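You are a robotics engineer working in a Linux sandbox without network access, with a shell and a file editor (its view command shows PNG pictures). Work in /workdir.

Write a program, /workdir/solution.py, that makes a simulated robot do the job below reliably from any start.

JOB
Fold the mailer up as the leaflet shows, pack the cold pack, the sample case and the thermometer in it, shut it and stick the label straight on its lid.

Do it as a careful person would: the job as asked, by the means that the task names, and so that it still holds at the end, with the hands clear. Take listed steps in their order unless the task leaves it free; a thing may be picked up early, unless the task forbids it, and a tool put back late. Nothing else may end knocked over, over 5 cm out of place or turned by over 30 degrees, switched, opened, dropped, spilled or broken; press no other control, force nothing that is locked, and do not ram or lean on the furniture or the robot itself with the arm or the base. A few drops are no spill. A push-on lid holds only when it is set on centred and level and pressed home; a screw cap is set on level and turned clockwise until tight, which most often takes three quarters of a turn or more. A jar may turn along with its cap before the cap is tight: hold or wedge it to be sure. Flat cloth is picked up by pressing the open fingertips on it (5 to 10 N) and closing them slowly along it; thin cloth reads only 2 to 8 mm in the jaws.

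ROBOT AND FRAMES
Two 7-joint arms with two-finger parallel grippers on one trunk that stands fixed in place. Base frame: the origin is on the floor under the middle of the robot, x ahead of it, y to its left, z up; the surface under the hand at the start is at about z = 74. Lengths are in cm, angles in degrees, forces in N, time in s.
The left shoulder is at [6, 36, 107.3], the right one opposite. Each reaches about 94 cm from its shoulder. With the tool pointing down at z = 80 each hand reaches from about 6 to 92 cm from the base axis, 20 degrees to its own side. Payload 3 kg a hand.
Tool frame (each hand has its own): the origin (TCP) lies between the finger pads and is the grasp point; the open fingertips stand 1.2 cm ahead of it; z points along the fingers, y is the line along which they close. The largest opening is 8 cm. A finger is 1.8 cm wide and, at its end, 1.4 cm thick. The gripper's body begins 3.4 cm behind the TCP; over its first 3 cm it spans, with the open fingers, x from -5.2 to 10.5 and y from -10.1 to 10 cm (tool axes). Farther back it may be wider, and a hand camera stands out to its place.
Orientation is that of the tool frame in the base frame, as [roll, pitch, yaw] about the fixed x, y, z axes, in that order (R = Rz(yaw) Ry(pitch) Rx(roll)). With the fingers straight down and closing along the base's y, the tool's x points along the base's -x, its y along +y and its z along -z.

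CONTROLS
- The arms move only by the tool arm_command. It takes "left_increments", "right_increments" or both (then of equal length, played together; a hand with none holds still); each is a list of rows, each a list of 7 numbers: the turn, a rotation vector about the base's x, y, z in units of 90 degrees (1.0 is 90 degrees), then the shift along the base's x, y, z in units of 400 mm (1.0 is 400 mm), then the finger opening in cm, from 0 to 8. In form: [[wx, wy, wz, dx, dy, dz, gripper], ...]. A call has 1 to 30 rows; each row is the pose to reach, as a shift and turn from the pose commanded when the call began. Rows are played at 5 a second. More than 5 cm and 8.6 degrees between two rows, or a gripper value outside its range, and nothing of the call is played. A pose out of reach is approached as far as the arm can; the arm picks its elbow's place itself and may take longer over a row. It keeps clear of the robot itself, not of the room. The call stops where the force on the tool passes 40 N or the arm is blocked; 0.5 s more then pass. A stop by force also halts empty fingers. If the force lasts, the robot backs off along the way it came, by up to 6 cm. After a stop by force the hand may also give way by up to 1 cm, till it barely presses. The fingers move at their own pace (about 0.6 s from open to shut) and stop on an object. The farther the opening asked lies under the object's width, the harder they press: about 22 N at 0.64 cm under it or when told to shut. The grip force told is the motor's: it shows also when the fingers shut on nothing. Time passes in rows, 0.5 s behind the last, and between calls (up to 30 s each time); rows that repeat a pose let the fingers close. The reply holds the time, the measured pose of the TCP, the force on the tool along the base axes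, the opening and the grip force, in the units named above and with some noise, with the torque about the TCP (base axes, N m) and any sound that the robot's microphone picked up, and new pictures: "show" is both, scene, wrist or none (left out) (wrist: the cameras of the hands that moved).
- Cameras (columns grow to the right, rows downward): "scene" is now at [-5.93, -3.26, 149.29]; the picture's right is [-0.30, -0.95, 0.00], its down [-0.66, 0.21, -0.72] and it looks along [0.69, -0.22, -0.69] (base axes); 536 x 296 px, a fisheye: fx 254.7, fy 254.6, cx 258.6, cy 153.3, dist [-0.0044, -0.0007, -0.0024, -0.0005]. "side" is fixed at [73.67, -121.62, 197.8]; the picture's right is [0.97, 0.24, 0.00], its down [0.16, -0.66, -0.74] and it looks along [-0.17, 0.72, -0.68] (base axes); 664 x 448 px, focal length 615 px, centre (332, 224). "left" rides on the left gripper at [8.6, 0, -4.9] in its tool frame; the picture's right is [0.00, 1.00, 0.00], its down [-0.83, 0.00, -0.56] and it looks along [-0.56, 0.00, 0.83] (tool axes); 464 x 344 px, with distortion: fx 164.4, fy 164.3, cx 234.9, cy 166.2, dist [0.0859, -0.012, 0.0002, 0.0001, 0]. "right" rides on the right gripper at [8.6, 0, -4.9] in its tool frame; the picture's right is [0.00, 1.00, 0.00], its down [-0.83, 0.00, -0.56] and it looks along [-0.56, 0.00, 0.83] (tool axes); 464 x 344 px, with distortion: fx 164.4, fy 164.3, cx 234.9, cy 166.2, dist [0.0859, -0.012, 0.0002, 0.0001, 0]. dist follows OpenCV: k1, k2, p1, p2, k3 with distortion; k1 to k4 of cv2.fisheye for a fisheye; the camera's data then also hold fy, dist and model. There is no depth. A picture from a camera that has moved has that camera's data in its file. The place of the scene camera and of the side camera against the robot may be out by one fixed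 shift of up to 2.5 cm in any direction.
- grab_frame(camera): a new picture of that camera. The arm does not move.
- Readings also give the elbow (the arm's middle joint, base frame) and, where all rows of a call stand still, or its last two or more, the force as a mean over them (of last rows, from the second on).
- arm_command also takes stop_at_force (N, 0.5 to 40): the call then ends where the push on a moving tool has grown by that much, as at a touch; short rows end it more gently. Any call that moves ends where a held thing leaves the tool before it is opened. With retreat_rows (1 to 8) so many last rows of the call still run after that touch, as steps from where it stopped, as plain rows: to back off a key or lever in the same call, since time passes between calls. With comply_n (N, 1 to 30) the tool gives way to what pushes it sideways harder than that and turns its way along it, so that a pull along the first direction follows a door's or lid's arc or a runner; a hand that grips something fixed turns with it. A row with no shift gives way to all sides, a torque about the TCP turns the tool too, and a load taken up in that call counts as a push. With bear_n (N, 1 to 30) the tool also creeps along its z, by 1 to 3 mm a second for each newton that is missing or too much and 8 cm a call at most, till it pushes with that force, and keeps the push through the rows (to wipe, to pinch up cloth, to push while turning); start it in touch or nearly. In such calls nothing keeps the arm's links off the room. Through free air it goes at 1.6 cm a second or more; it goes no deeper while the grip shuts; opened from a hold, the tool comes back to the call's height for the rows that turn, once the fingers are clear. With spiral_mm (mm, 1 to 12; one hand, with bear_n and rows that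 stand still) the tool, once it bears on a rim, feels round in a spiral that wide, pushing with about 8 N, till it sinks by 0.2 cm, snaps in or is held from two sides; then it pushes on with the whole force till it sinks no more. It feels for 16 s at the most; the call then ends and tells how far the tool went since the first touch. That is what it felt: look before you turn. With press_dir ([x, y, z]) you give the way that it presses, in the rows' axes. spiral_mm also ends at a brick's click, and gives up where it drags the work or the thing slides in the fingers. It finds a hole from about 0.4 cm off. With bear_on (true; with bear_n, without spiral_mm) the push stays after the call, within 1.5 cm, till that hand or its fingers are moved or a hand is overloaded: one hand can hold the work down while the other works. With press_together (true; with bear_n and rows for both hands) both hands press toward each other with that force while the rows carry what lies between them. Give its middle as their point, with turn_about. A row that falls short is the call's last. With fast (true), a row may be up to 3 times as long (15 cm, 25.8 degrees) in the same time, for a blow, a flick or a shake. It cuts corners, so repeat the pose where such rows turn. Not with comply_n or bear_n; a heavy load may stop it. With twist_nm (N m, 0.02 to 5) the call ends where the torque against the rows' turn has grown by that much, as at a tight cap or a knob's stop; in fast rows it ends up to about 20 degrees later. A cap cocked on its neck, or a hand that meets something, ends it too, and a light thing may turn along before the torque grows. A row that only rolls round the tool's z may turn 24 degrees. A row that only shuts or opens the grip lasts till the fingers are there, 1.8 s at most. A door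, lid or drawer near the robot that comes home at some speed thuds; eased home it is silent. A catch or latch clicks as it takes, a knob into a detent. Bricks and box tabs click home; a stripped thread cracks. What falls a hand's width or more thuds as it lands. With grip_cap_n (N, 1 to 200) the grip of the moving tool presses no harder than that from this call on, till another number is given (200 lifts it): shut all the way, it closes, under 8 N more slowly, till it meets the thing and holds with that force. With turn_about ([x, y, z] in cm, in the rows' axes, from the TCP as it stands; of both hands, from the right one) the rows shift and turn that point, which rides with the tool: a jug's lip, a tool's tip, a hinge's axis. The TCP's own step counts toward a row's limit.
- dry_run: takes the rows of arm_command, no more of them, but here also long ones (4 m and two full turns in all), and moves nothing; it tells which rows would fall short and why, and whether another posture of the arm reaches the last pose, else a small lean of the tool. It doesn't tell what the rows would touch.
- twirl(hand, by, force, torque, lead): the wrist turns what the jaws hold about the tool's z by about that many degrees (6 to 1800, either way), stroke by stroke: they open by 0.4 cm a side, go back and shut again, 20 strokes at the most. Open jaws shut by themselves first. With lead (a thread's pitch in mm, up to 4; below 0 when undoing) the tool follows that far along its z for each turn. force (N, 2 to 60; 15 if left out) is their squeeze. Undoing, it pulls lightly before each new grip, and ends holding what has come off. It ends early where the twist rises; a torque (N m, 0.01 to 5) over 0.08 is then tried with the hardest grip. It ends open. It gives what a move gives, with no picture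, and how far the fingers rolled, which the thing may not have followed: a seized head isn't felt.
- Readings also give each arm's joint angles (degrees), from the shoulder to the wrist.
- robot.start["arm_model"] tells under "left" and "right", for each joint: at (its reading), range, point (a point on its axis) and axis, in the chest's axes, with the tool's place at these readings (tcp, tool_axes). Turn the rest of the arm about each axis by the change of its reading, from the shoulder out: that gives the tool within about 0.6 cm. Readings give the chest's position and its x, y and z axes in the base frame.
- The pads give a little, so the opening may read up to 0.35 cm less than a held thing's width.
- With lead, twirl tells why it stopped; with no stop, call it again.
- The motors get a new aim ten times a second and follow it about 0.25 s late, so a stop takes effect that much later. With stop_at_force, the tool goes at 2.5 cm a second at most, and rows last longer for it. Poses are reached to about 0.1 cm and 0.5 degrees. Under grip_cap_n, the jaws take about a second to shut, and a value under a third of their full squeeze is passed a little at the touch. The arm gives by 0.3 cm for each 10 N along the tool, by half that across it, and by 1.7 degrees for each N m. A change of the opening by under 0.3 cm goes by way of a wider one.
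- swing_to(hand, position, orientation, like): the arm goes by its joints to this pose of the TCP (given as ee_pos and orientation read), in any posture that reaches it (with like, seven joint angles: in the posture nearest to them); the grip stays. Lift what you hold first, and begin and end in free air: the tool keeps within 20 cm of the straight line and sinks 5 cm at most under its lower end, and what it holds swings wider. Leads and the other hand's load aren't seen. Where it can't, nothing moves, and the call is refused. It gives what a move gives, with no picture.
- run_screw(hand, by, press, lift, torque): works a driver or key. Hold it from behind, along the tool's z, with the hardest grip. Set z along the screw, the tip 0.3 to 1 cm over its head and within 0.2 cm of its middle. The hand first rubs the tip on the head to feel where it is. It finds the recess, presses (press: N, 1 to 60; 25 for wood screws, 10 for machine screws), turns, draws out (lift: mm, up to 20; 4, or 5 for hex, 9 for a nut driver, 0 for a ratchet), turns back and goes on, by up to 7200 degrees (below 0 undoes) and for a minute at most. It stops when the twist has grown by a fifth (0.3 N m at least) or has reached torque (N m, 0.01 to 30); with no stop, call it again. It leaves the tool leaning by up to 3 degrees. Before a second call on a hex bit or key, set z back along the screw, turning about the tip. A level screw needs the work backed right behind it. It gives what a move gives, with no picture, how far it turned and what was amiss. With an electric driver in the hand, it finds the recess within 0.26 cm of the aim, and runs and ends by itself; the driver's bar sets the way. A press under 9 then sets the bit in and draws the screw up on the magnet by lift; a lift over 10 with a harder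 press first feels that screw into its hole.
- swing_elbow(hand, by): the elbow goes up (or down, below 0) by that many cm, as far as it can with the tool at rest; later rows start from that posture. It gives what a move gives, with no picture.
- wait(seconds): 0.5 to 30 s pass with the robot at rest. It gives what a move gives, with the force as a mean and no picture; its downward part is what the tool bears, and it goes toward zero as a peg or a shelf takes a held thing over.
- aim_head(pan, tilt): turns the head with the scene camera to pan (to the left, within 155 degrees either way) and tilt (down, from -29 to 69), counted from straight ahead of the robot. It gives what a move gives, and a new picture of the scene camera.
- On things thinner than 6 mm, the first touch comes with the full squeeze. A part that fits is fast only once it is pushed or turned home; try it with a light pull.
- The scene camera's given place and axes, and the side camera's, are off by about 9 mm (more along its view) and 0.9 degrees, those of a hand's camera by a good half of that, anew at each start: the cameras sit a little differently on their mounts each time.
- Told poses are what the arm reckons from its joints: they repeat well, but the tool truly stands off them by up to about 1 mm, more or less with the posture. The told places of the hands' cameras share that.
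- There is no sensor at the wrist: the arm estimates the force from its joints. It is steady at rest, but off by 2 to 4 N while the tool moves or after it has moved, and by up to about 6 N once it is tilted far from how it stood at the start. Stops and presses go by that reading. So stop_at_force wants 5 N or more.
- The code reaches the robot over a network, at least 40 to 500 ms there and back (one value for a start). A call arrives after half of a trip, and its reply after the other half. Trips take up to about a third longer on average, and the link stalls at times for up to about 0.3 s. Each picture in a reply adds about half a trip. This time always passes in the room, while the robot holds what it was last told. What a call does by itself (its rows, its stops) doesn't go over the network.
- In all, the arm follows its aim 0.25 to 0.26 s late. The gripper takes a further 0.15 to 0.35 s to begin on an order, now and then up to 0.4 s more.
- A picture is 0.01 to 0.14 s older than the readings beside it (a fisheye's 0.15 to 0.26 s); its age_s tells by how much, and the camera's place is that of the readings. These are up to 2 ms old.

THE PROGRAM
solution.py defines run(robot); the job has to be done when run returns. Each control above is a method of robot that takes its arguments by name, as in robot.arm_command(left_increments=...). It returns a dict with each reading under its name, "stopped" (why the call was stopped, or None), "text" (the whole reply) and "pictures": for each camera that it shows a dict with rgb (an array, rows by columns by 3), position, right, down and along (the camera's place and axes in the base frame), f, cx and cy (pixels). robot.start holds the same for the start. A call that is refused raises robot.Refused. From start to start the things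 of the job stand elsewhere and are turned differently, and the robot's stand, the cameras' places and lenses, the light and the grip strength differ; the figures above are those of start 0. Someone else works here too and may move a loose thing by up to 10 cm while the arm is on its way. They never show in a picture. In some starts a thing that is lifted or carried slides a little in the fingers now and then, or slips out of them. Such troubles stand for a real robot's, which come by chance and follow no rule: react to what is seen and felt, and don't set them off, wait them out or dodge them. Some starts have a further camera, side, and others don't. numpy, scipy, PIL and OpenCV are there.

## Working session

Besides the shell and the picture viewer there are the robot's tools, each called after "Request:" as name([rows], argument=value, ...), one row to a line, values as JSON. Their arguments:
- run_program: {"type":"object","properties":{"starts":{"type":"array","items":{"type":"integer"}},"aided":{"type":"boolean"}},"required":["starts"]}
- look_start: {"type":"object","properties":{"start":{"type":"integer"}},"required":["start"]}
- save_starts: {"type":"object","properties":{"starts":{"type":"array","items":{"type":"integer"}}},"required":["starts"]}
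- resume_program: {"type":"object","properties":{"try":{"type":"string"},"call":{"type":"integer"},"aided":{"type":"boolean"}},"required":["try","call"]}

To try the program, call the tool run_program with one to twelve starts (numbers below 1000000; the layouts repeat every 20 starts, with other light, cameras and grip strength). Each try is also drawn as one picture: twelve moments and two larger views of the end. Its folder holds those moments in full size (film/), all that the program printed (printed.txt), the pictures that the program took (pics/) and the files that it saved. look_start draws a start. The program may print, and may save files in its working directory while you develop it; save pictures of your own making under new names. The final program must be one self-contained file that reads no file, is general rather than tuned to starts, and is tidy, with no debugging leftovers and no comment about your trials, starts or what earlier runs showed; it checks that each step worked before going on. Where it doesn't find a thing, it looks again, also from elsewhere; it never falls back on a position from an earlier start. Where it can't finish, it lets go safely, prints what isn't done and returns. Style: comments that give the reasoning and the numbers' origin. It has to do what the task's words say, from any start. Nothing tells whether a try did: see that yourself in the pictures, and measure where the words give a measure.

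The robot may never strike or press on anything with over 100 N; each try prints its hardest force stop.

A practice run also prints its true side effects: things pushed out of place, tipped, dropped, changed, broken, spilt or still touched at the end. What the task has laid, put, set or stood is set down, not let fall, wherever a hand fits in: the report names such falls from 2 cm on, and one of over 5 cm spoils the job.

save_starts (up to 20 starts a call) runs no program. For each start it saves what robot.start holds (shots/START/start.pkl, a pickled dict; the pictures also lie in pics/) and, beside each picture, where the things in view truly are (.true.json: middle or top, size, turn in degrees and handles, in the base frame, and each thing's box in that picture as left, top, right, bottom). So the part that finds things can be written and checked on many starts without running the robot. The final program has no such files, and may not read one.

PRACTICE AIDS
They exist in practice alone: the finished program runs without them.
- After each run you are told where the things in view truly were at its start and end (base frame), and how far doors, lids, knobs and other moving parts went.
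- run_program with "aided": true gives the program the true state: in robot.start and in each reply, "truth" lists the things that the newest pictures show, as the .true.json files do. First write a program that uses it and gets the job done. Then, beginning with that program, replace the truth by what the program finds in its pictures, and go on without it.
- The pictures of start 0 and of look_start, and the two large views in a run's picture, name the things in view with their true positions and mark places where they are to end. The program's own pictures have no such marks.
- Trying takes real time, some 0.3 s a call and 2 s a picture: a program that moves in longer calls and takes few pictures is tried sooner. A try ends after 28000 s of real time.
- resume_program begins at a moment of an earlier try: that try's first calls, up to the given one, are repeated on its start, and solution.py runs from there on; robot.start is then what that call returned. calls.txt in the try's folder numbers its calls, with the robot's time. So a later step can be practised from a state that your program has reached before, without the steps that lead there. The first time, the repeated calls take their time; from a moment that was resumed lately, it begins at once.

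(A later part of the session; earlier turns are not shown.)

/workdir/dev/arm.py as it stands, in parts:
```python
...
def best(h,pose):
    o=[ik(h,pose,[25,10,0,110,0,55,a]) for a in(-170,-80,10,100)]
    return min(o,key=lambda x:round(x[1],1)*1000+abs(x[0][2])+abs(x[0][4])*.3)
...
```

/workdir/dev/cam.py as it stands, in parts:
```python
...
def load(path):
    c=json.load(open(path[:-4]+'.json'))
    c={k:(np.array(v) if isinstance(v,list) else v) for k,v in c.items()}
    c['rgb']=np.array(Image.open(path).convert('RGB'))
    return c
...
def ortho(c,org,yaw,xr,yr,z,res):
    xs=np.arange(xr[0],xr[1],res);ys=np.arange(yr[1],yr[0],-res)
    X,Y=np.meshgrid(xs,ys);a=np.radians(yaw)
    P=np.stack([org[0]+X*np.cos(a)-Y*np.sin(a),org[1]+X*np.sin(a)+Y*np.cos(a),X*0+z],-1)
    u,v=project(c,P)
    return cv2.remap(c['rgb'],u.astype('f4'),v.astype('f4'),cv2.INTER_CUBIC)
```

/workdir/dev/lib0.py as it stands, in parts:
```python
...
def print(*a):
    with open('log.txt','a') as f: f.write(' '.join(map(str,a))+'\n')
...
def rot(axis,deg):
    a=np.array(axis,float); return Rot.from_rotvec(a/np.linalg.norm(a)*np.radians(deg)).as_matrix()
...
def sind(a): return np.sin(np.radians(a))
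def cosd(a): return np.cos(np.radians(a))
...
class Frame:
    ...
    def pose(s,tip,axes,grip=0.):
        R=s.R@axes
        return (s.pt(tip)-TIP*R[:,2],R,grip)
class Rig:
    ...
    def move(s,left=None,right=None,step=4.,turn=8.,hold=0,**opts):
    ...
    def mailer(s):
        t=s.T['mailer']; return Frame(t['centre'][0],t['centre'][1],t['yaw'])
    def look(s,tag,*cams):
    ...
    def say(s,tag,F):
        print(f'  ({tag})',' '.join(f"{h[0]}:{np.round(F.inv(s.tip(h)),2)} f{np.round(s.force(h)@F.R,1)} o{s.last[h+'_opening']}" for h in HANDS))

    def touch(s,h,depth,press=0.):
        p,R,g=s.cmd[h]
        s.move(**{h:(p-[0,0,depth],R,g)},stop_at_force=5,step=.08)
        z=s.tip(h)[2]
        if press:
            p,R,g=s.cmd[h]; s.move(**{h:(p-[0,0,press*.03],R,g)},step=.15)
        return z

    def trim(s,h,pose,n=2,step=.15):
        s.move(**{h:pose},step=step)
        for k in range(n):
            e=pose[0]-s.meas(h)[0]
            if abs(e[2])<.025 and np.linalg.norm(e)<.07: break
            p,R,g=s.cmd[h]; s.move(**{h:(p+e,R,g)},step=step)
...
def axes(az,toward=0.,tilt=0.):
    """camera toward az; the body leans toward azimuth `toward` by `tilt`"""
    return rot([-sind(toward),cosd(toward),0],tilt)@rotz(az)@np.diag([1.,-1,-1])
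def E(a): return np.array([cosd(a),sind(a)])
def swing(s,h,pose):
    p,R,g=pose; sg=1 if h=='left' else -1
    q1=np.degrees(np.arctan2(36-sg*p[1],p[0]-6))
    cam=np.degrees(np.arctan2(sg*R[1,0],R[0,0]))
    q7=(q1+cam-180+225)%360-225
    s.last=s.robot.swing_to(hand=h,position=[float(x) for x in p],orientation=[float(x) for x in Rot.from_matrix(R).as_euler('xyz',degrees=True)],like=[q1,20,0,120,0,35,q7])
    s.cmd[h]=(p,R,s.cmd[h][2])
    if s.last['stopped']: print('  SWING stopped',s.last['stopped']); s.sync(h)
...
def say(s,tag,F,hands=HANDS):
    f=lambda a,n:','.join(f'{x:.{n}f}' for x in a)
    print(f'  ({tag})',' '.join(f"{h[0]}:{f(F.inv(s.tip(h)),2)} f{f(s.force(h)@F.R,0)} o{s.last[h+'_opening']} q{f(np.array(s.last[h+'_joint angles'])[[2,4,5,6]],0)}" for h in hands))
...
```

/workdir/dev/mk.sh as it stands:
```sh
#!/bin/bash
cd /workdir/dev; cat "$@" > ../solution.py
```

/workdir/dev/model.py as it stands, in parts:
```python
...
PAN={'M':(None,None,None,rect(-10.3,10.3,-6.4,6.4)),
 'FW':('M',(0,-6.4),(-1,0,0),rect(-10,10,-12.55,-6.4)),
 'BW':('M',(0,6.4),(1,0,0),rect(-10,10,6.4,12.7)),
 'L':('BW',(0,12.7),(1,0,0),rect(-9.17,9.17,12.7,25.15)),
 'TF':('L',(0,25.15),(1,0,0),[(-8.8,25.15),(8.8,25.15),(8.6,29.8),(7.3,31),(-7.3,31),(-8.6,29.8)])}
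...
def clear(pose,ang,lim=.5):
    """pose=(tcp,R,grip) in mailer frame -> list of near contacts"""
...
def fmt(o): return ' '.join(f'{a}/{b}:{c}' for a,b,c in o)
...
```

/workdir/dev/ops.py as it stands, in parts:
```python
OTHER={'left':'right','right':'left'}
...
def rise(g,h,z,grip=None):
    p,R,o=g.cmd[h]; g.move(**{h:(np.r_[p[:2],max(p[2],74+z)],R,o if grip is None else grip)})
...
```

```bash
cd /workdir/dev; cat model.py; echo -----------; cat arm.py; echo ----------; cat cam.py; cat mont.py
```

```text
import numpy as np
from scipy.spatial import ConvexHull
from scipy.spatial.transform import Rotation as Rot
import cv2
def _rot(axis,deg):
    return Rot.from_rotvec(np.array(axis,float)*np.radians(deg)).as_matrix()
def mir(p): return [(-a,b) for a,b in p][::-1]
def rect(a,b,c,d): return [(a,c),(b,c),(b,d),(a,d)]
EAR=[(10,6.65),(16,6.65),(16,11),(13.7,12.2),(10,12.45)]
WING=[(9.17,13),(10.5,13.5),(12.3,15),(13.7,17),(14.5,19.3),(14.5,22.8),(9.17,24.6)]
PAN={'M':(None,None,None,rect(-10.3,10.3,-6.4,6.4)),
 'FW':('M',(0,-6.4),(-1,0,0),rect(-10,10,-12.55,-6.4)),
 'BW':('M',(0,6.4),(1,0,0),rect(-10,10,6.4,12.7)),
 'L':('BW',(0,12.7),(1,0,0),rect(-9.17,9.17,12.7,25.15)),
 'TF':('L',(0,25.15),(1,0,0),[(-8.8,25.15),(8.8,25.15),(8.6,29.8),(7.3,31),(-7.3,31),(-8.6,29.8)])}
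for S,s in(('R',1),('L',-1)):
    m=(lambda p:p) if s>0 else mir
    ax=(0,-s,0)
    PAN[S+'FE']=('FW',(10*s,0),ax,m([(a,-b) for a,b in EAR]))
    PAN[S+'BE']=('BW',(10*s,0),ax,m(EAR))
    PAN[S+'OW']=('M',(10.3*s,0),ax,m(rect(10.3,16.63,-6.4,6.4)))
    PAN[S+'WT']=(S+'OW',(16.63*s,0),ax,m(rect(16.63,17.3,-6.1,6.1)))
    PAN[S+'IW']=(S+'WT',(17.3*s,0),ax,m([(17.3,-6.1),(23.5,-5.75),(23.5,5.75),(17.3,6.1)]))
    PAN[S+'LW']=('L',(9.17*s,0),ax,m(WING))
def xf(name,ang):
    par,piv,ax,_=PAN[name]
    if par is None: return np.eye(3),np.zeros(3)
    R0,t0=xf(par,ang); p=np.array([*piv,.15]); R=_rot(ax,ang.get(name,0))
    return R0@R,t0+R0@(p-R@p)
def at(name,ang,p):
    R,t=xf(name,ang); return np.asarray(p,float)@R.T+t
def _samp(poly):
    P=np.array(poly,float); pts=[]
    for a,b in zip(P,np.roll(P,-1,0)):
        n=int(np.linalg.norm(b-a)/.25)+1; pts+=[a+(b-a)*k/n for k in range(n)]
    lo,hi=P.min(0),P.max(0)
    for x in np.arange(lo[0],hi[0],.4):
        for y in np.arange(lo[1],hi[1],.4):
            if cv2.pointPolygonTest(P.astype('f4'),(x,y),False)>0: pts.append((x,y))
    pts=np.array(pts); return np.c_[pts,np.full(len(pts),.15)]
SAMP={n:_samp(v[3]) for n,v in PAN.items()}
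def loft(*secs): return np.array([(x,y,1.2-h) for x0,x1,y0,y1,h in secs for x in(x0,x1) for y in(y0,y1)])
_c=np.array([(a,b,c) for a in(-1.25,1.25) for b in(-2.1,2.1) for c in(-2.6,0)])
PARTS={'f+':loft((-.875,.875,0,1.4,0),(-.875,.875,0,1.4,1.8)),'u+':loft((-.875,.875,0,1.4,1.8),(-1.05,1.05,.6,2.6,3.6),(-1.05,1.05,.6,2.6,4.6)),
 'body':loft((-1.9,1.9,-9.6,9.6,4.6),(-2.1,2.1,-10.1,10.1,5.6),(-3.15,3.15,-10.3,10.3,11.2),(-2.5,2.5,-10,10,13.8)),
 'box':loft((-5.2,-3,-1.8,1.8,6.2),(-5.2,-3,-1.8,1.8,10)),
 'cam':np.array([(x,y,1.2-h) for x,h in((11.3,8.6),(9.4,6.9),(7.6,8.6),(9.3,10.3)) for y in(-2.1,2.1)]),
 'stalk':loft((8.5,9.5,-.5,.5,8),(8.5,9.5,-.5,.5,9),(2.5,3,-.5,.5,10.6),(2.5,3,-.5,.5,11.6)),
 'wrist':np.array([(4.6*np.cos(a),4.6*np.sin(a),1.2-h) for a in np.arange(12)*np.pi/6 for h in(11.2,30)])}
PARTS['f-']=PARTS['f+']*[1,-1,1];PARTS['u-']=PARTS['u+']*[1,-1,1]
EQ={k:np.unique(np.round(ConvexHull(v).equations,5),axis=0) for k,v in PARTS.items()}
def _sh(k,g): return np.array([0,g/2*{'+':1,'-':-1}.get(k[-1],0),0])
def verts(pose):
    p,R,g=pose; return {k:(v+_sh(k,g))@R.T+p for k,v in PARTS.items()}
def clear(pose,ang,lim=.5):
    """pose=(tcp,R,grip) in mailer frame -> list of near contacts"""
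    p,R,g=pose; out=[]
    for n in PAN:
        Q=(at(n,ang,SAMP[n])-p)@R
        for k,E in EQ.items():
            d=((Q-_sh(k,g))@E[:,:3].T+E[:,3]).max(1).min()-.15
            if d<lim: out.append((k,n,round(float(d),2)))
    for k,v in verts(pose).items():
        if v[:,2].min()<lim: out.append((k,'table',round(float(v[:,2].min()),2)))
    return out
def fmt(o): return ' '.join(f'{a}/{b}:{c}' for a,b,c in o)
def draw(ang,poses=(),az=-60,el=30,size=(480,400),sc=9,ctr=(0,3,7)):
    a,e=np.radians([az,el]); d=np.array([np.cos(a)*np.cos(e),np.sin(a)*np.cos(e),np.sin(e)])
    r=np.array([-np.sin(a),np.cos(a),0]); up=np.cross(d,r)
    img=np.full((size[1],size[0],3),255,'u1'); Z=np.full(img.shape[:2],-1e9); Y,X=np.mgrid[:size[1],:size[0]]
    def face(P,col,edge):
        P=P-ctr; q=np.c_[size[0]/2+sc*P@r,size[1]/2-sc*P@up]; z=P@d
        n=np.cross(P[1]-P[0],P[2]-P[0]); n/=np.linalg.norm(n)+1e-9
        m=np.zeros(Z.shape,'u1'); cv2.fillPoly(m,[np.round(q).astype('i4')],1)
        if edge: cv2.polylines(m,[np.round(q).astype('i4')],True,2)
        c=np.linalg.lstsq(np.c_[q,np.ones(len(q))],z,rcond=None)[0]; zz=np.clip(c[0]*X+c[1]*Y+c[2],z.min(),z.max())
        ok=(m>0)&(zz>Z-.01); Z[ok]=zz[ok]; img[ok]=np.array(col)*(.6+.4*abs(n@[.3,-.5,.8])); img[ok&(m==2)]=0
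    for n in PAN: face(at(n,ang,[(*p,.15) for p in PAN[n][3]]),(120,170,230),1)
    for ps in poses:
        for k,v in verts(ps).items():
            for s in ConvexHull(v).simplices: face(v[s],(90,90,90) if k in('box','cam','stalk','f+','f-') else (230,220,220),0)
    return img
-----------
import numpy as np, pickle
from scipy.spatial.transform import Rotation as Rot
from scipy.optimize import least_squares
AM=pickle.load(open('/workdir/shots/18/start.pkl','rb'))['arm_model']
CH=np.array([0,0,107.3])
def _R(a,t):
    K=np.array([[0,-a[2],a[1]],[a[2],0,-a[0]],[-a[1],a[0],0]]); return np.eye(3)+np.sin(t)*K+(1-np.cos(t))*K@K
def fk(h,q):
    m=AM[h]; R=np.eye(3); t=CH.copy(); pts=[]
    for i in range(7):
        p=np.array(m['point'][i]); pts.append(R@p+t)
        Ri=_R(m['axis'][i],np.radians(q[i]-m['at'][i])); t=t+R@(p-Ri@p); R=R@Ri
    return R@m['tcp']+t,R@np.array(m['tool_axes']).T,np.array(pts)
HOME={'left':[25,0,0,125,0,55,25],'right':[25,0,0,125,0,55,25]}
def ik(h,pose,q0=None):
    rg=np.array(AM[h]['range']); q0=np.clip(np.array(HOME[h] if q0 is None else q0,float),rg[:,0]+.1,rg[:,1]-.1)
    def f(q):
        p,R,_=fk(h,q); return np.r_[p-pose[0],Rot.from_matrix(R@pose[1].T).as_rotvec(degrees=True)*.2,(q-q0)*.001,q[2]*.001]
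    r=least_squares(f,q0,bounds=(rg[:,0],rg[:,1]),max_nfev=60)
    return r.x,np.linalg.norm(r.fun[:6])
def best(h,pose):
    o=[ik(h,pose,[25,10,0,110,0,55,a]) for a in(-170,-80,10,100)]
    return min(o,key=lambda x:round(x[1],1)*1000+abs(x[0][2])+abs(x[0][4])*.3)
def margin(h,q):
    rg=np.array(AM[h]['range']); m=np.minimum(q-rg[:,0],rg[:,1]-q); m[3]=min(m[3],q[3]-27); return m.min(),int(m.argmin())+1
----------
import numpy as np, json, cv2
from PIL import Image
def load(path):
    c=json.load(open(path[:-4]+'.json'))
    c={k:(np.array(v) if isinstance(v,list) else v) for k,v in c.items()}
    c['rgb']=np.array(Image.open(path).convert('RGB'))
    return c
def project(c,P):
    d=np.asarray(P,float)-c['position']
    X,Y,Z=d@c['right'],d@c['down'],d@c['along']
    ok=Z>1e-3
    Z=np.where(ok,Z,1e-3)
    x,y=X/Z,Y/Z
    m=c.get('model')
    if m=='fisheye':
        r=np.hypot(x,y)+1e-12;t=np.arctan(r);k=c['dist']
        s=t*(1+k[0]*t**2+k[1]*t**4+k[2]*t**6+k[3]*t**8)/r
        x,y=x*s,y*s
    elif m=='radial':
        k1,k2,p1,p2,k3=c['dist'];r2=x*x+y*y
        ok&=r2<4
        s=1+k1*r2+k2*r2**2+k3*r2**3
        x,y=x*s+2*p1*x*y+p2*(r2+2*x*x),y*s+p1*(r2+2*y*y)+2*p2*x*y
    u=c['f']*x+c['cx'];v=c.get('fy',c['f'])*y+c['cy']
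    return np.where(ok,u,-1e4),np.where(ok,v,-1e4)
def ortho(c,org,yaw,xr,yr,z,res):
    xs=np.arange(xr[0],xr[1],res);ys=np.arange(yr[1],yr[0],-res)
    X,Y=np.meshgrid(xs,ys);a=np.radians(yaw)
    P=np.stack([org[0]+X*np.cos(a)-Y*np.sin(a),org[1]+X*np.sin(a)+Y*np.cos(a),X*0+z],-1)
    u,v=project(c,P)
    return cv2.remap(c['rgb'],u.astype('f4'),v.astype('f4'),cv2.INTER_CUBIC)
import sys
from PIL import Image
def mont(files,out,cols=3,scale=1.0,rot=0):
    ims=[Image.open(f).convert('RGB') for f in files]
    ims=[i.rotate(rot).resize((int(i.width*scale),int(i.height*scale)),Image.LANCZOS) for i in ims]
    w=max(i.width for i in ims);h=max(i.height for i in ims)
    W=Image.new('RGB',(w*min(cols,len(ims)),h*((len(ims)+cols-1)//cols)))
    for k,i in enumerate(ims): W.paste(i,((k%cols)*w,(k//cols)*h))
    W.save(out)
if __name__=='__main__':
    mont(sys.argv[5:],sys.argv[1],int(sys.argv[2]),float(sys.argv[3]),int(sys.argv[4]))
```

```bash
cd /workdir; cat runs/026_start14/log.txt; ls runs/026_start14; cat runs/026_start14/calls.txt | tail -60 | cut -c1-120
```

```text
  (hold) l:-2.79,1.50,0.79 f-1,-3,15 o0.0 q29,34,24,-95 r:2.34,-14.41,0.36 f-0,-1,1 o0.0 q1,-5,11,-33
  (edge) l:-2.80,1.65,0.82 f-2,1,13 o0.0 q29,34,24,-95 r:2.46,-13.79,0.12 f1,-7,-0 o0.0 q2,-5,11,-34
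  (10) l:-2.82,1.73,0.80 f-2,2,14 o0.0 q29,34,24,-95 r:2.52,-13.61,1.05 f1,-5,-2 o0.0 q2,-4,12,-35
[stroke] t=23.8 M [48.2, 1.3, 74.1] -91.0 0 FW=8.5
  (20) l:-2.83,1.83,0.88 f-1,2,14 o0.0 q29,34,24,-95 r:2.55,-13.34,2.03 f2,-6,-3 o0.0 q3,-4,14,-35
[stroke] t=25.6 M [48.3, 1.3, 74.3] -91.0 1 BW=1.1 FW=13.9
  (30) l:-2.87,1.90,0.91 f-1,5,13 o0.0 q29,34,24,-95 r:2.57,-12.89,3.01 f4,-7,-1 o0.0 q3,-4,15,-36
[stroke] t=27.5 M [48.4, 1.3, 74.3] -90.0 1 BW=0.9 FW=23.4
  (40) l:-2.86,1.92,0.84 f-2,5,12 o0.0 q29,34,24,-95 r:2.55,-12.20,3.90 f2,-8,0 o0.0 q4,-4,17,-37
[stroke] t=29.3 M [48.4, 1.3, 74.1] -90.0 0 FW=35.7
[rest] t=31.5 M [48.5, 1.3, 74.1] -90.0 0 FW=10.6
  (peak) l:-2.82,1.39,0.83 f-2,6,12 o0.0 q29,34,24,-95 r:2.37,-9.21,5.22 f-0,-5,4 o0.0 q4,-4,20,-41
[peak] t=36.5 M [48.6, 1.3, 74.1] -89.0 0 FW=75.2
[rest] t=38.8 M [48.5, 1.3, 74.1] -89.0 0 FW=33.2
  (pinch) l:-2.80,1.30,0.83 f-3,4,14 o0.0 q29,34,24,-95 r:4.01,-7.31,3.74 f-2,1,2 o0.26 q-19,-41,4,-7
[pinch] t=42.3 M [48.7, 1.3, 74.1] -89.0 0 FW=73.4
  (80) l:-4.10,17.29,0.77 f-1,3,9 o0.0 q19,21,37,-86 r:3.99,4.03,16.40 f2,-4,3 o0.26 q12,-4,43,-53
[at80] t=53.8 M [53.8, 1.4, 80.4] -88.0 77 BW=76.3 FW=15.9
  (140) l:-27.93,19.00,14.98 f-2,0,-0 o0.0 q17,20,58,-100 r:4.07,17.91,12.11 f0,2,12 o0.26 q12,2,89,-64
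[at140] t=60.6 M [59.9, 1.4, 78.5] -89.0 139 BW=137.5 FW=-23.0 L=1.7 ROW=-2.2
  (0) l:-27.92,19.02,14.97 f-2,1,0 o0.0 q17,20,58,-100 r:3.94,-7.24,3.78 f-0,-1,6 o0.26 q-15,-46,6,-4
[at0] t=67.5 M [48.8, 1.3, 74.1] -89.0 0 BW=56.4 FW=73.7
  (held) l:-27.92,19.01,14.96 f-1,2,1 o0.0 q17,20,58,-100 r:3.92,-6.91,3.85 f-1,1,9 o0.26 q-1,-35,10,-16
[end] t=71.2 M [48.8, 1.3, 74.1] -89.0 0 BW=56.4 FW=79.1
  (ear) l:-7.71,-3.11,4.02 f-22,11,-2 o0.0 q13,-14,2,-2 r:4.38,-7.47,3.86 f16,-9,12 o0.26 q-2,-37,8,-17
[peak] t=81.6 M [48.4, 1.0, 74.1] -88.0 0 BW=56.6 FW=78.3 LFE=131.3
[rest] t=84.9 M [48.6, 1.3, 74.1] -89.0 0 BW=56.7 FW=79.3 LFE=68.7
   RESYNC left 1.24 None
   RESYNC left 10.24 stopped in row 4 (left hand): the force on the tool passed its limit at 40 N (the readings are from after the stop); the commanded pose is now the measured one
  (ear) l:-15.17,10.95,3.10 f-9,4,6 o1.25 q29,23,-10,-55 r:4.56,-7.53,3.89 f6,-3,5 o0.26 q0,-34,11,-17
[peak] t=89.9 M [48.3, 0.5, 74.2] -91.0 0 FW=80.7 LBE=1.2 LFE=68.6 LLW=-0.6
[rest] t=94.0 M [48.3, 0.7, 74.2] -90.0 0 BW=64.6 FW=80.0 LBE=67.7 LFE=68.3 LLW=-0.7
[end] t=94.0 M [48.3, 0.7, 74.2] -90.0 0 BW=64.6 FW=80.0 LBE=67.7 LFE=68.3 LLW=-0.7
calls.txt
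film
film.png
log.txt
pics
printed.txt
solution.py
v01_stroke_right.png
v02_stroke_right.png
v03_stroke_right.png
v04_stroke_right.png
v05_rest_right.png
v06_peak_right.png
v07_rest_right.png
v08_pinch_right.png
v09_at80_right.png
v10_at140_right.png
v11_at0_right.png
v12_end_right.png
v13_end_side.png
v14_peak_left.png
v15_rest_left.png
v16_peak_left.png
v17_rest_left.png
v18_end_side.png
1 3.3 s swing_to
2 5.9 s swing_to
3 7.6 s arm_command
4 10.2 s arm_command
5 11.1 s arm_command
6 13.4 s arm_command
7 15.8 s arm_command
8 17.6 s arm_command
9 18.8 s arm_command
10 19.7 s arm_command
11 22.2 s arm_command
12 23.8 s arm_command
13 24.0 s grab_frame
14 25.6 s arm_command
15 25.8 s grab_frame
16 27.5 s arm_command
17 27.7 s grab_frame
18 29.3 s arm_command
19 29.5 s grab_frame
20 31.5 s arm_command
21 31.8 s grab_frame
22 32.8 s arm_command
23 36.5 s arm_command
24 36.7 s grab_frame
25 38.8 s arm_command
26 39.0 s grab_frame
27 40.6 s arm_command
28 42.3 s arm_command
29 42.5 s grab_frame
30 43.6 s arm_command
31 45.3 s arm_command
32 48.1 s arm_command
33 49.7 s arm_command
34 53.8 s arm_command
35 54.0 s grab_frame
36 55.2 s arm_command
37 57.3 s arm_command
38 60.6 s arm_command
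39 60.9 s grab_frame
40 67.5 s arm_command
41 67.7 s grab_frame
42 71.2 s arm_command
43 71.4 s grab_frame
44 71.7 s grab_frame
45 74.3 s swing_to
46 76.1 s arm_command
47 81.6 s arm_command
48 81.8 s grab_frame
49 83.8 s arm_command
50 84.9 s arm_command
51 85.1 s grab_frame
52 87.8 s arm_command
53 89.9 s arm_command
54 90.1 s grab_frame
55 92.9 s arm_command
56 94.0 s arm_command
57 94.3 s grab_frame
58 94.6 s grab_frame
```

View /workdir/runs/026_start14/film.png

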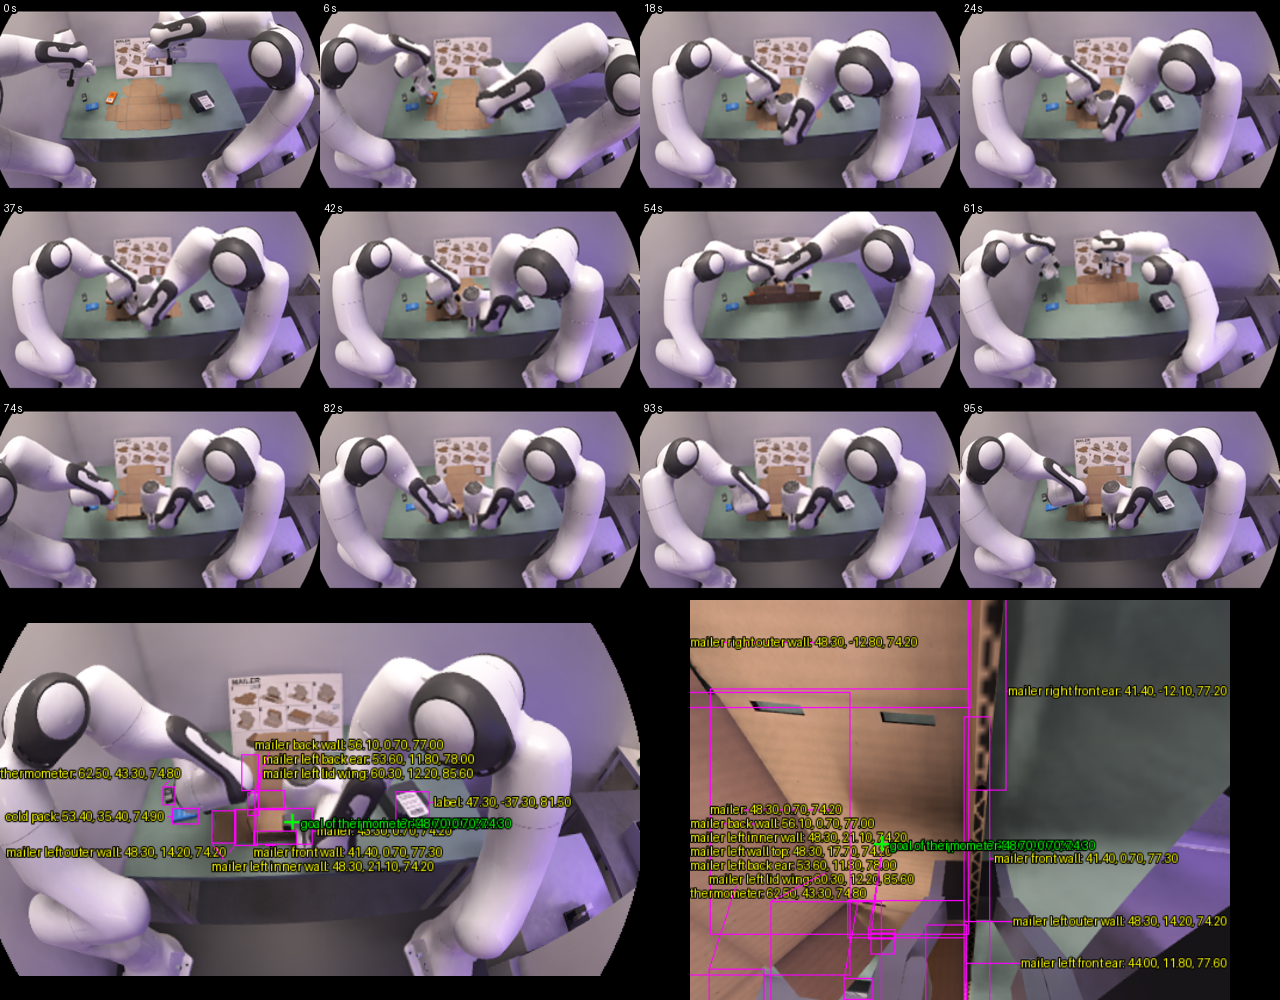

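View /workdir/start0/pics/000_side.png

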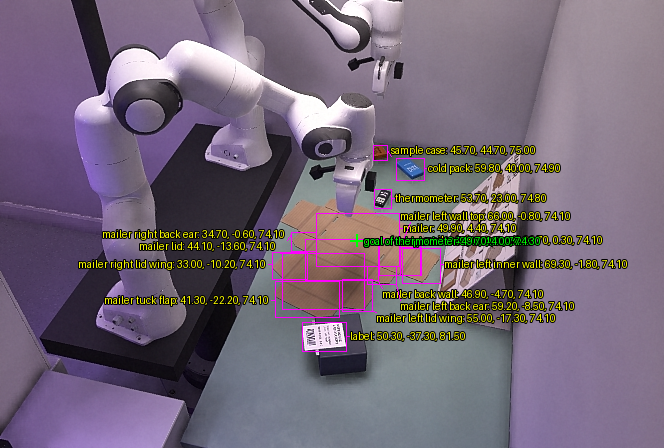

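```bash
cd /workdir/dev
cat > ops2.py <<'E'
def SG(h): return 1 if h=='right' else -1
def fw_pose(F,h,th,o=0,r=3.6,U=7,lean=8):
    s=SG(h)
    A=rot([1,0,0],90-th)@axes(90-90*s,90-90*s,lean)
    return F.pose([U*s,-6.4-r*cosd(th),.15+r*sind(th)],A,o)
def ear_pose(F,h,f,wall,t,back=0,out_=0,dz=0):
    s=SG(h)
    az=np.interp(t,[0,130],[-35,-80]) if f>0 else np.interp(t,[0,130],[-20,20])
    az=az if s>0 else 180-az
    A=axes(az,90-90*s,np.interp(t,[0,60,130],[24,24,14]) if f>0 else 14)
    up=np.array([0,f*cosd(wall),sind(wall)]); inn=np.array([0,-f*sind(wall),cosd(wall)]); out=np.array([s,0,0.])
    pts=np.array([(x,y,-z) for x in(-.875,.875) for y in(-1.4,1.4) for z in(0,1.9)])@A.T
    n=inn*cosd(t)-out*sind(t); d=out*cosd(t)+inn*sind(t)
    return F.pose(np.array([(10+out_)*s,6.4*f,.15+dz])+up*3.3+d*4.3-n*((pts@n).max()+.15+back),A)
def side_pose(F,h,al,be,lean,w,r,v=0.,dz=0,dx=0):
    s=SG(h); A=axes(-90,90-90*s,lean)
    top=np.array([10.3,.15])+6.33*E(al)+.67*E((al+be)/2); d=E(be); n=E(be-90)
    a=E(90-lean); b=E(-lean)
    if be<90-lean: c=top+6.2*d+.15*n-a*(6.2-r)+b*(w/2+1.4)
    elif be<180-lean: c=top+r*d+.15*n+b*(w/2+1.4)
    else: c=top+(r-1.4)*d+.15*n+b*w/2
    return F.pose([(c[0]+dx)*s,v,c[1]+dz],A,w)
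def roll_w(be,lean,r):
    top=np.array([10.3,6.48])+.67*E((90+be)/2); c=top+(r-1.4)*E(be)+.15*E(be-90)
    return (10.45-c[0])/cosd(lean)
E
cat > t1.py <<'E'
import builtins
exec(open('lib0.py').read()); exec(open('ops2.py').read()); print=builtins.print
import model as M, arm
F=Frame(0,0,0,0); W=Frame(50,0,-90)
def q(h,p):
    x,e=arm.best(h,p); return np.round(x[[2,4,5,6]]).astype(int),round(e,1)
for f in(1,-1):
  for t in (0,30,60,90,130):
    ang={'FW':70,'BW':62,'RBE' if f>0 else 'RFE':t}
    if f>0: ang['RFE']=68
    w=62 if f>0 else 70
    print(f,t,M.fmt(M.clear(ear_pose(F,'right',f,w,t),ang,1)),q('right',ear_pose(W,'right',f,w,t)))
for bw in (54,62,70): print(bw,M.fmt(M.clear(ear_pose(F,'right',1,62,0,1.5),{'BW':bw},1.5)),'|',M.fmt(M.clear(ear_pose(F,'right',1,62,0,1.5,4),{'BW':bw},1.5)))
for st in [(0,0,0,0,6.1),(20,35,0,0,6),(40,60,20,0,5),(60,90,35,4,4.4),(80,120,35,4,4.4),(90,145,35,4,4.4)]+[(90,b,l,roll_w(b,l,4.4),4.4) for b,l in((165,35),(180,35),(200,28),(220,20),(240,12),(255,6),(270,0))]:
    al,be=st[:2]; ang={'FW':88,'BW':85,'RFE':90,'RBE':90,'ROW':al,'RWT':(be-al)/2,'RIW':(be-al)/2}
    p=side_pose(F,'right',*st)
    print(np.round(st,1),np.round(p[0]+1.2*p[1][:,2],1),M.fmt(M.clear(p,ang,.8)),q('right',side_pose(W,'right',*st)))
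for th in(65,90): print(M.fmt(M.clear(fw_pose(F,'right',th),{'FW':th,'BW':85,'RFE':80,'RBE':80,'ROW':45,'RWT':3,'RIW':3},1.5)),q('right',fw_pose(W,'right',th)))
E
python3 t1.py; tail -c 1500 ../runs/026_start14/printed.txt
```

```text
1 0 f+/RBE:0.06 u+/RBE:-0.74 f-/RBE:0.8 u-/RBE:0.94 box/RLW:-1.22 wrist/RLW:0.71 (array([ -3,  56,  29, -85]), np.float64(0.0))
1 30 f+/RBE:0.04 u+/RBE:-0.33 box/RLW:0.1 (array([ -3,  58,  29, -76]), np.float64(0.0))
1 60 f+/RBE:0.02 u+/RBE:0.24 box/RLW:0.92 (array([  5,  55,  25, -63]), np.float64(0.0))
1 90 f+/RBE:-0.0 u+/RBE:0.52 f-/RBE:0.78 (array([  2,  48,  23, -43]), np.float64(0.0))
1 130 f+/RBE:0.01 u+/RBE:0.67 f-/RBE:0.51 (array([ -3,  38,  22, -14]), np.float64(0.0))
-1 0 f+/RFE:0.8 u+/RFE:0.88 f-/RFE:0.01 u-/RFE:-0.54 (array([   3,   71,   11, -102]), np.float64(0.0))
-1 30 f+/RFE:0.64 u+/RFE:0.77 f-/RFE:-0.01 u-/RFE:-0.18 (array([   2,   61,   13, -105]), np.float64(0.0))
-1 60 f+/RFE:0.45 u+/RFE:0.6 f-/RFE:0.0 u-/RFE:0.05 (array([   0,   53,   15, -107]), np.float64(0.0))
-1 90 f+/RFE:0.15 u+/RFE:0.55 f-/RFE:0.03 u-/RFE:0.4 (array([   0,   48,   16, -110]), np.float64(0.0))
-1 130 f+/RFE:0.09 u+/RFE:0.54 f-/RFE:0.3 u-/RFE:0.81 (array([   2,   45,   15, -117]), np.float64(0.0))
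54 f+/RBE:0.6 u+/RBE:-0.35 body/RBE:1.33 f-/RBE:1.48 body/RLW:1.18 box/RLW:-1.23 wrist/RLW:1.03 f+/table:0.92 f-/table:0.6 | box/RLW:1.29 f+/table:0.92 f-/table:0.6
62 f+/RBE:1.02 u+/RBE:-0.13 body/RBE:0.99 body/RLW:0.6 box/RLW:-0.49 wrist/RLW:0.35 f+/table:0.92 f-/table:0.6 | f+/table:0.92 f-/table:0.6
70 f+/RBE:1.38 u+/RBE:0.33 body/RBE:0.69 u+/RLW:1.47 body/RLW:-0.07 box/RLW:0.97 wrist/RLW:0.07 f+/table:0.92 f-/table:0.6 | f+/table:0.92 f-/table:0.6
[0.  0.  0.  0.  6.1] [24.9  0.  -0.1] f+/RIW:-0.15 f+/table:-0.1 f-/table:-0.1 (array([-2,  5, 11, 11]), np.float64(0.0))
[20 35  0  0  6] [23.4  0.   5.9] f+/RIW:-0.06 (array([-3,  3, 19, 14]), np.float64(0.0))
[40 60 20  0  5] [19.7  0.   8.4] f+/RIW:-0.0 u+/RIW:0.42 (array([ -2,  50,  26, -27]), np.float64(0.0))
[60.  90.  35.   4.   4.4] [16.6  0.   8.7] f+/RIW:-0.03 (array([  0,  71,  35, -46]), np.float64(0.0))
[ 80.  120.   35.    4.    4.4] [12.  0.  9.] f+/RIW:-0.01 (array([  2,  73,  33, -43]), np.float64(0.0))
[ 90.  145.   35.    4.    4.4] [9.3 0.  7.8] f-/ROW:0.31 f-/RWT:0.31 f+/RIW:-0.0 (array([  4,  76,  31, -43]), np.float64(0.0))
[ 90.  165.   35.    4.2   4.4] [8.7 0.  6.7] f-/RFE:0.34 f-/RBE:0.23 f-/ROW:0.09 f-/RWT:0.51 f+/RIW:0.06 (array([  4,  78,  30, -44]), np.float64(0.0))
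[ 90.  180.   35.    4.4   4.4] [8.6 0.  5.8] f-/RFE:0.18 f-/RBE:0.18 f-/ROW:-0.04 u-/ROW:0.73 f+/RIW:0.09 (array([  4,  79,  30, -46]), np.float64(0.0))
[ 90.  200.   28.    4.    4.4] [8.7 0.  5. ] f-/RFE:0.2 u-/RFE:0.73 f-/RBE:0.23 u-/RBE:0.69 f-/ROW:0.01 u-/ROW:0.6 f+/RIW:0.1 u+/RIW:0.71 (array([  5,  71,  24, -36]), np.float64(0.0))
[ 90.  220.   20.    3.4   4.4] [8.9 0.  4.4] f-/RFE:0.2 u-/RFE:0.58 f-/RBE:0.22 u-/RBE:0.63 f-/ROW:-0.03 u-/ROW:0.42 f+/RIW:0.08 u+/RIW:0.52 (array([  2,  57,  19, -22]), np.float64(0.0))
[ 90.  240.   12.    2.5   4.4] [9.2 0.  3.9] f-/RFE:0.27 u-/RFE:0.43 f-/RBE:0.23 u-/RBE:0.46 f-/ROW:0.02 u-/ROW:0.32 u-/RWT:0.78 f+/RIW:0.05 u+/RIW:0.36 (array([-4, 41, 18, -5]), np.float64(0.0))
[ 90.  255.    6.    1.7   4.4] [9.6 0.  3.6] f-/RFE:0.26 u-/RFE:0.34 f-/RBE:0.27 u-/RBE:0.36 f-/ROW:0.02 u-/ROW:0.18 u+/RWT:0.69 u-/RWT:0.53 f+/RIW:0.03 u+/RIW:0.26 (array([ 3, 13, 17, 18]), np.float64(0.0))
[ 90.  270.    0.    1.    4.4] [10.   0.   3.5] f+/RFE:0.37 u+/RFE:0.29 f-/RFE:0.3 u-/RFE:0.22 f+/RBE:0.37 u+/RBE:0.3 f-/RBE:0.3 u-/RBE:0.23 f+/ROW:0.67 u+/ROW:0.58 f-/ROW:-0.0 u-/ROW:0.01 u+/RWT:0.25 u-/RWT:0.25 f+/RIW:0.0 u+/RIW:-0.0 f-/RIW:0.67 u-/RIW:0.57 (array([-2,  3, 21, 29]), np.float64(0.0))
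f+/FW:-0.15 u+/FW:-0.15 f-/FW:-0.15 u-/FW:-0.15 (array([ -2,  30, -25, -72]), np.float64(0.0))
f+/FW:-0.15 u+/FW:-0.15 f-/FW:-0.15 u-/FW:-0.15 body/RBE:1.48 cam/RIW:0.33 stalk/RIW:0.98 (array([  8,  19,  11, -71]), np.float64(0.0))
```

```bash
cd /workdir/dev; cat > t2.py <<'E'
import builtins,itertools
exec(open('lib0.py').read()); print=builtins.print
import model as M
F=Frame(0,0,0,0)
def P(f,wall,t,az,tw,tilt,r,e,back=0):
    s=1;A=axes(az,tw,tilt)
    up=np.array([0,f*cosd(wall),sind(wall)]); inn=np.array([0,-f*sind(wall),cosd(wall)]); out=np.array([s,0,0.])
    pts=np.array([(x,y,-z) for x in(-.875,.875) for y in(-1.4,1.4) for z in(0,1.5)])@A.T
    n=inn*cosd(t)-out*sind(t); d=out*cosd(t)+inn*sind(t)
    return F.pose(np.array([10,6.4*f,.15])+up*r+d*e-n*((pts@n).max()+.15+back),A)
for t in (0,40,90,130):
  res=[]
  for az,tw,tilt in itertools.product((-20,-40,-60,-80),(-40,-15,10,35),(15,25,33)):
    sc=9
    for bw in (56,68):
        o=M.clear(P(1,bw,t,az,tw,tilt,3.5,4.7),{'BW':bw,'RBE':t,'FW':72,'RFE':68},2)
        sc=min([sc]+[c+(1 if a[0]=='u' and b=='RBE' else 0) for a,b,c in o if not(a[0]=='f' and b in('RBE','M','ROW','table'))])
    res.append((round(sc,2),az,tw,tilt))
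  print(t,sorted(res)[::-1][:7])
E
python3 t2.py
```

```text
0 [(0.23, -60, 10, 33), (0.17, -60, -15, 33), (0.12, -80, -40, 33), (0.09, -80, -40, 25), (0.01, -80, -15, 33), (0.0, -20, -40, 33), (-0.05, -40, -40, 33)]
40 [(0.98, -20, -15, 33), (0.97, -40, -15, 33), (0.96, -60, -15, 33), (0.95, -80, 10, 33), (0.95, -80, -15, 33), (0.8, -60, -15, 25), (0.78, -20, -15, 25)]
90 [(2.03, -80, -15, 33), (2.0, -40, -15, 33), (1.87, -80, -40, 33), (1.85, -80, -15, 25), (1.8, -60, -40, 33), (1.77, -40, -15, 25), (1.75, -80, -40, 25)]
130 [(1.84, -80, -40, 15), (1.78, -60, -40, 15), (1.49, -60, -15, 33), (1.47, -80, -40, 25), (1.41, -80, -15, 15), (1.39, -80, -15, 25), (1.36, -60, -15, 25)]
```

```bash
cd /workdir/dev; cat > lay.py <<'E'
import json,glob,numpy as np,cv2
import model as M
def truth(s):
    T={}
    for f in glob.glob(f'/workdir/shots/{s}/pics/*.true.json'):
        d=json.load(open(f)); d=d if isinstance(d,list) else d.get('things',d)
        for t in d: T[t['name']]=t
    return T
if __name__=='__main__':
    import cam
    ims=[]
    for s in range(20):
        f=sorted(glob.glob(f'/workdir/shots/{s}/pics/*scene.png'))[0]
        im=cam.ortho(cam.load(f),(0,0),-90,(-56,60),(10,95),74,.4)[:,:,::-1].copy()
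        im=np.clip(im*(130/im.mean()),0,255).astype('u1')
        px=lambda P:np.round(np.c_[(56-P[:,1])/.4,(95-P[:,0])/.4]).astype('i4')
        T=truth(s)
        for n,t in T.items():
            if n in('cold pack','sample case','thermometer','label','mailer'):
                a=np.radians(t['yaw']); R=np.array([[np.cos(a),-np.sin(a)],[np.sin(a),np.cos(a)]]); c=np.array(t['centre'][:2])
                polys=[np.array(p[3]) for p in M.PAN.values()] if n=='mailer' else [np.array([(-1,-1),(1,-1),(1,1),(-1,1)])*np.array(t['size'][:2])/2]
                for p in polys: cv2.polylines(im,[px(p@R.T+c)],True,(0,255,255) if n=='mailer' else (0,0,255))
        cv2.putText(im,str(s),(5,20),0,.7,(255,255,255),2); ims.append(im)
    cv2.imwrite('/workdir/pics/lay.png',np.vstack([np.hstack(ims[i:i+5]) for i in range(0,20,5)]))
E
python3 lay.py
```

```text
(no output)
```

View /workdir/pics/lay.png

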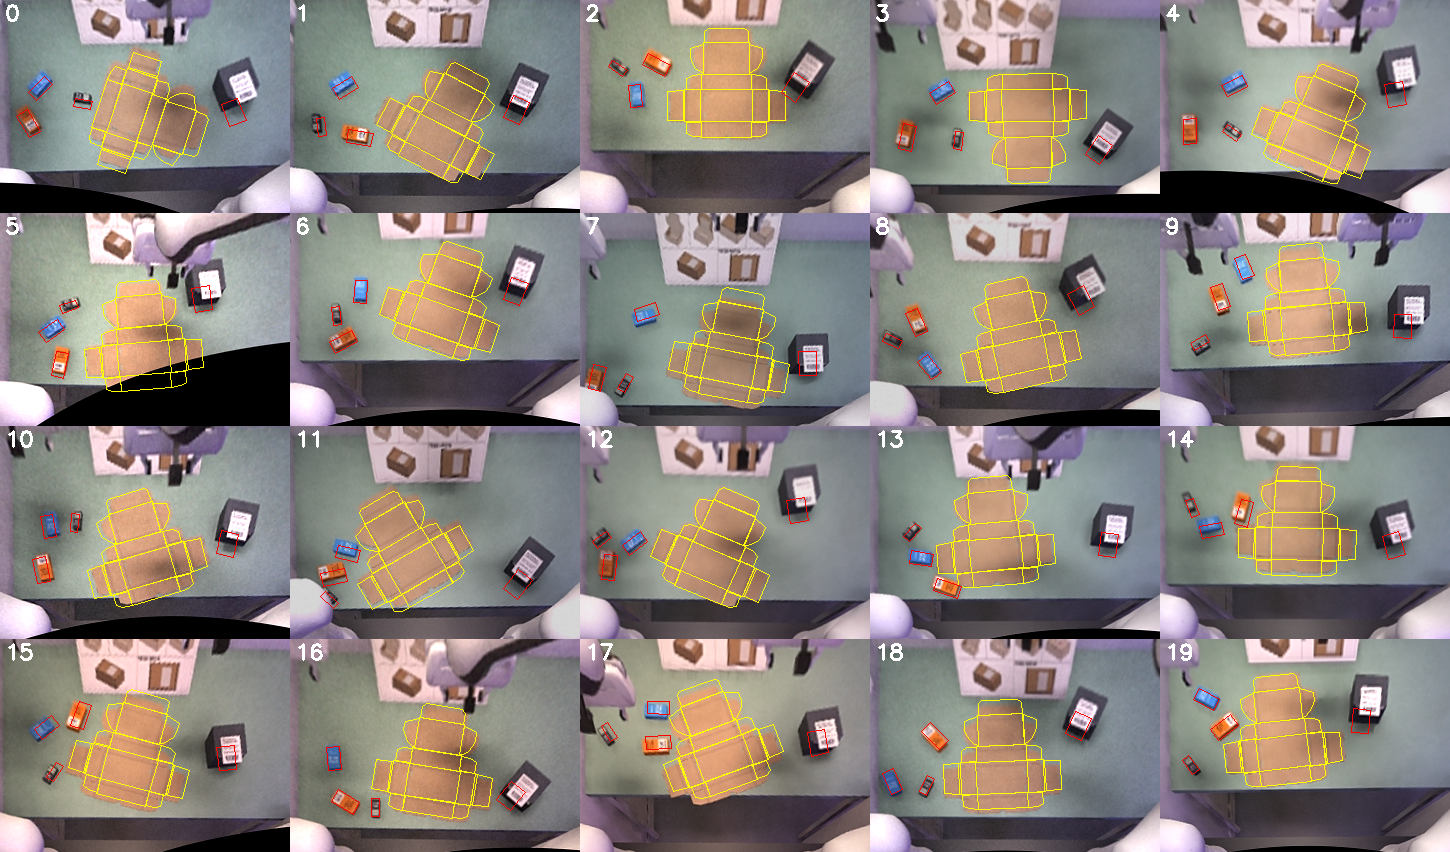

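```bash
cd /workdir/dev; python3 - <<'E'
s=open('ops2.py').read()
a=s.index('def ear_pose'); b=s.index('def side_pose')
s=s[:a]+'''def ear_pose(F,h,f,wall,t,back=0,out_=0,dz=0):
    s=SG(h); m=lambda a:a if s>0 else 180-a; I=lambda *y:np.interp(t,[0,40,90,130],y)
    A=axes(m(-60),m(I(10,-15,-20,-35)),I(30,30,25,18)) if f>0 else axes(m(-20),m(I(-40,-20,0,0)),I(18,16,10,8))
    up=np.array([0,f*cosd(wall),sind(wall)]); inn=np.array([0,-f*sind(wall),cosd(wall)]); out=np.array([s,0,0.])
    pts=np.array([(x,y,-z) for x in(-.875,.875) for y in(-1.4,1.4) for z in(0,1.7)])@A.T
    n=inn*cosd(t)-out*sind(t); d=out*cosd(t)+inn*sind(t)
    return F.pose(np.array([(10+out_)*s,6.4*f,.15+dz])+up*3.4+d*4.5-n*((pts@n).max()+.15+back),A)
'''+s[b:]+'''
def tilt_fw(g,F,h,th,U=7):
    g.move(**{h:fw_pose(F,h,th,r=3.5,U=U)},turn=3)
def hand_over(g,F,h,th):
    o=OTHER[h]
    g.swing(h,fw_pose(F,h,90,r=15,U=14))
    g.move(**{h:[fw_pose(F,h,th,4,9),fw_pose(F,h,th,4)]}); g.move(**{h:fw_pose(F,h,th,0)},hold=3); g.say('both',F)
    p,R,_=g.cmd[o]; g.move(**{o:(p,R,4)},hold=2); g.move(**{o:(p-6*R[:,2],R,4)}); rise(g,o,14)
    g.move(**{h:fw_pose(F,h,th,r=3.5)}); g.say('over',F); g.look('over',h)
def ear2(g,F,h,f,wall,peak=128):
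    P=lambda *a:ear_pose(F,h,f,wall,*a)
    g.swing(h,P(0,1.5,4 if f>0 else 0,11))
    g.move(**{h:[P(0,1.5,4,3),P(0,1.5,3),P(0,1.5)] if f>0 else P(0,1)})
    g.move(**{h:[P(t) for t in np.linspace(0,peak,14)]},step=1); g.say('ear',F); g.look('peak',h)
    g.move(**{h:[P(t) for t in np.linspace(peak-10,60,5)]}); rise(g,h,13); g.look('rest',h)
def outer(g,F,h):
    P=lambda *a,**k:side_pose(F,h,*a,**k); s=SG(h); A=axes(-90)
    g.swing(h,F.pose([25.8*s,0,15],A)); g.move(**{h:F.pose([25.8*s,0,.6],A)})
    z0=g.touch(h,1.2)-74
    g.trim(h,F.pose([25.8*s,0,z0+.04],A))
    Q=lambda a:F.pose([(10.3+12.5*cosd(a)+1.4)*s,0,z0+.04+12.5*sind(a)],A)
    g.move(**{h:Q(0)},step=.15); g.say('edge',F); g.look('edge',h)
    for a in (10,25,40):
        g.move(**{h:[Q(a-7),Q(a)]},step=.7); g.say(a,F); g.look('lift',h)
    for st in [(40,65,10,0,5),(55,90,20,0,4.6),(75,115,30,0,4.4),(85,130,30,0,4.4)]:
        g.move(**{h:P(*st)},step=1); g.say(st,F); g.look('ow',h,'side')
    g.move(**{h:[P(60,90,20,0,4.4),P(45,60,20,0,4.4),P(45,45,20,0,4.4,dx=3)]}); g.look('rest',h,'side')
def roll(g,F,h):
    P=lambda *a,**k:side_pose(F,h,*a,**k)
    g.move(**{h:P(40,45,25,4,4.8,dx=2)},hold=2)
    for st in [(45,65,30,4,4.8),(55,90,35,4,4.4),(75,120,35,4,4.4),(88,145,35,4,4.4)]+[(90,b,l,roll_w(b,l,4.4),4.4) for b,l in((165,35),(180,35),(200,28),(220,20),(240,12),(255,6),(270,3))]:
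        g.move(**{h:P(*st)},step=.6,turn=3); g.say(np.round(st,1),F); g.look('roll',h,'side')
        if st[1]==145: tilt_fw(g,F,OTHER[h],88)
    p,R,_=g.cmd[h]; g.move(**{h:(p,R,0)},hold=4); g.say('lock',F); g.look('lock',h,'side')
    g.move(**{h:(p,R,4)},hold=3); rise(g,h,16); g.look('free',h,'side')
'''
open('ops2.py','w').write(s)
E
cat > e11.py <<'E'
def run(robot):
    g=Rig(robot); g.look('start','right')
    p,R,o=g.cmd['right']; g.move(left=(g.cmd['left'][0]+[0,10,5],)+g.cmd['left'][1:])
    g.move(right=[(p+[0,0,.4],R,0),(p+[0,6,.4],R,0),(p+[0,6,0],R,0)],step=.6); g.look('moved','right')
    hand_over(g,g.mailer(),'left',80)
    tilt_fw(g,g.mailer(),'left',70); g.look('tilt','left')
    ear2(g,g.mailer(),'right',-1,70)
    ear2(g,g.mailer(),'right',1,62)
    outer(g,g.mailer(),'right')
    roll(g,g.mailer(),'right')
E
./mk.sh lib0.py ops.py ops2.py e11.py
```

```text
(no output)
```

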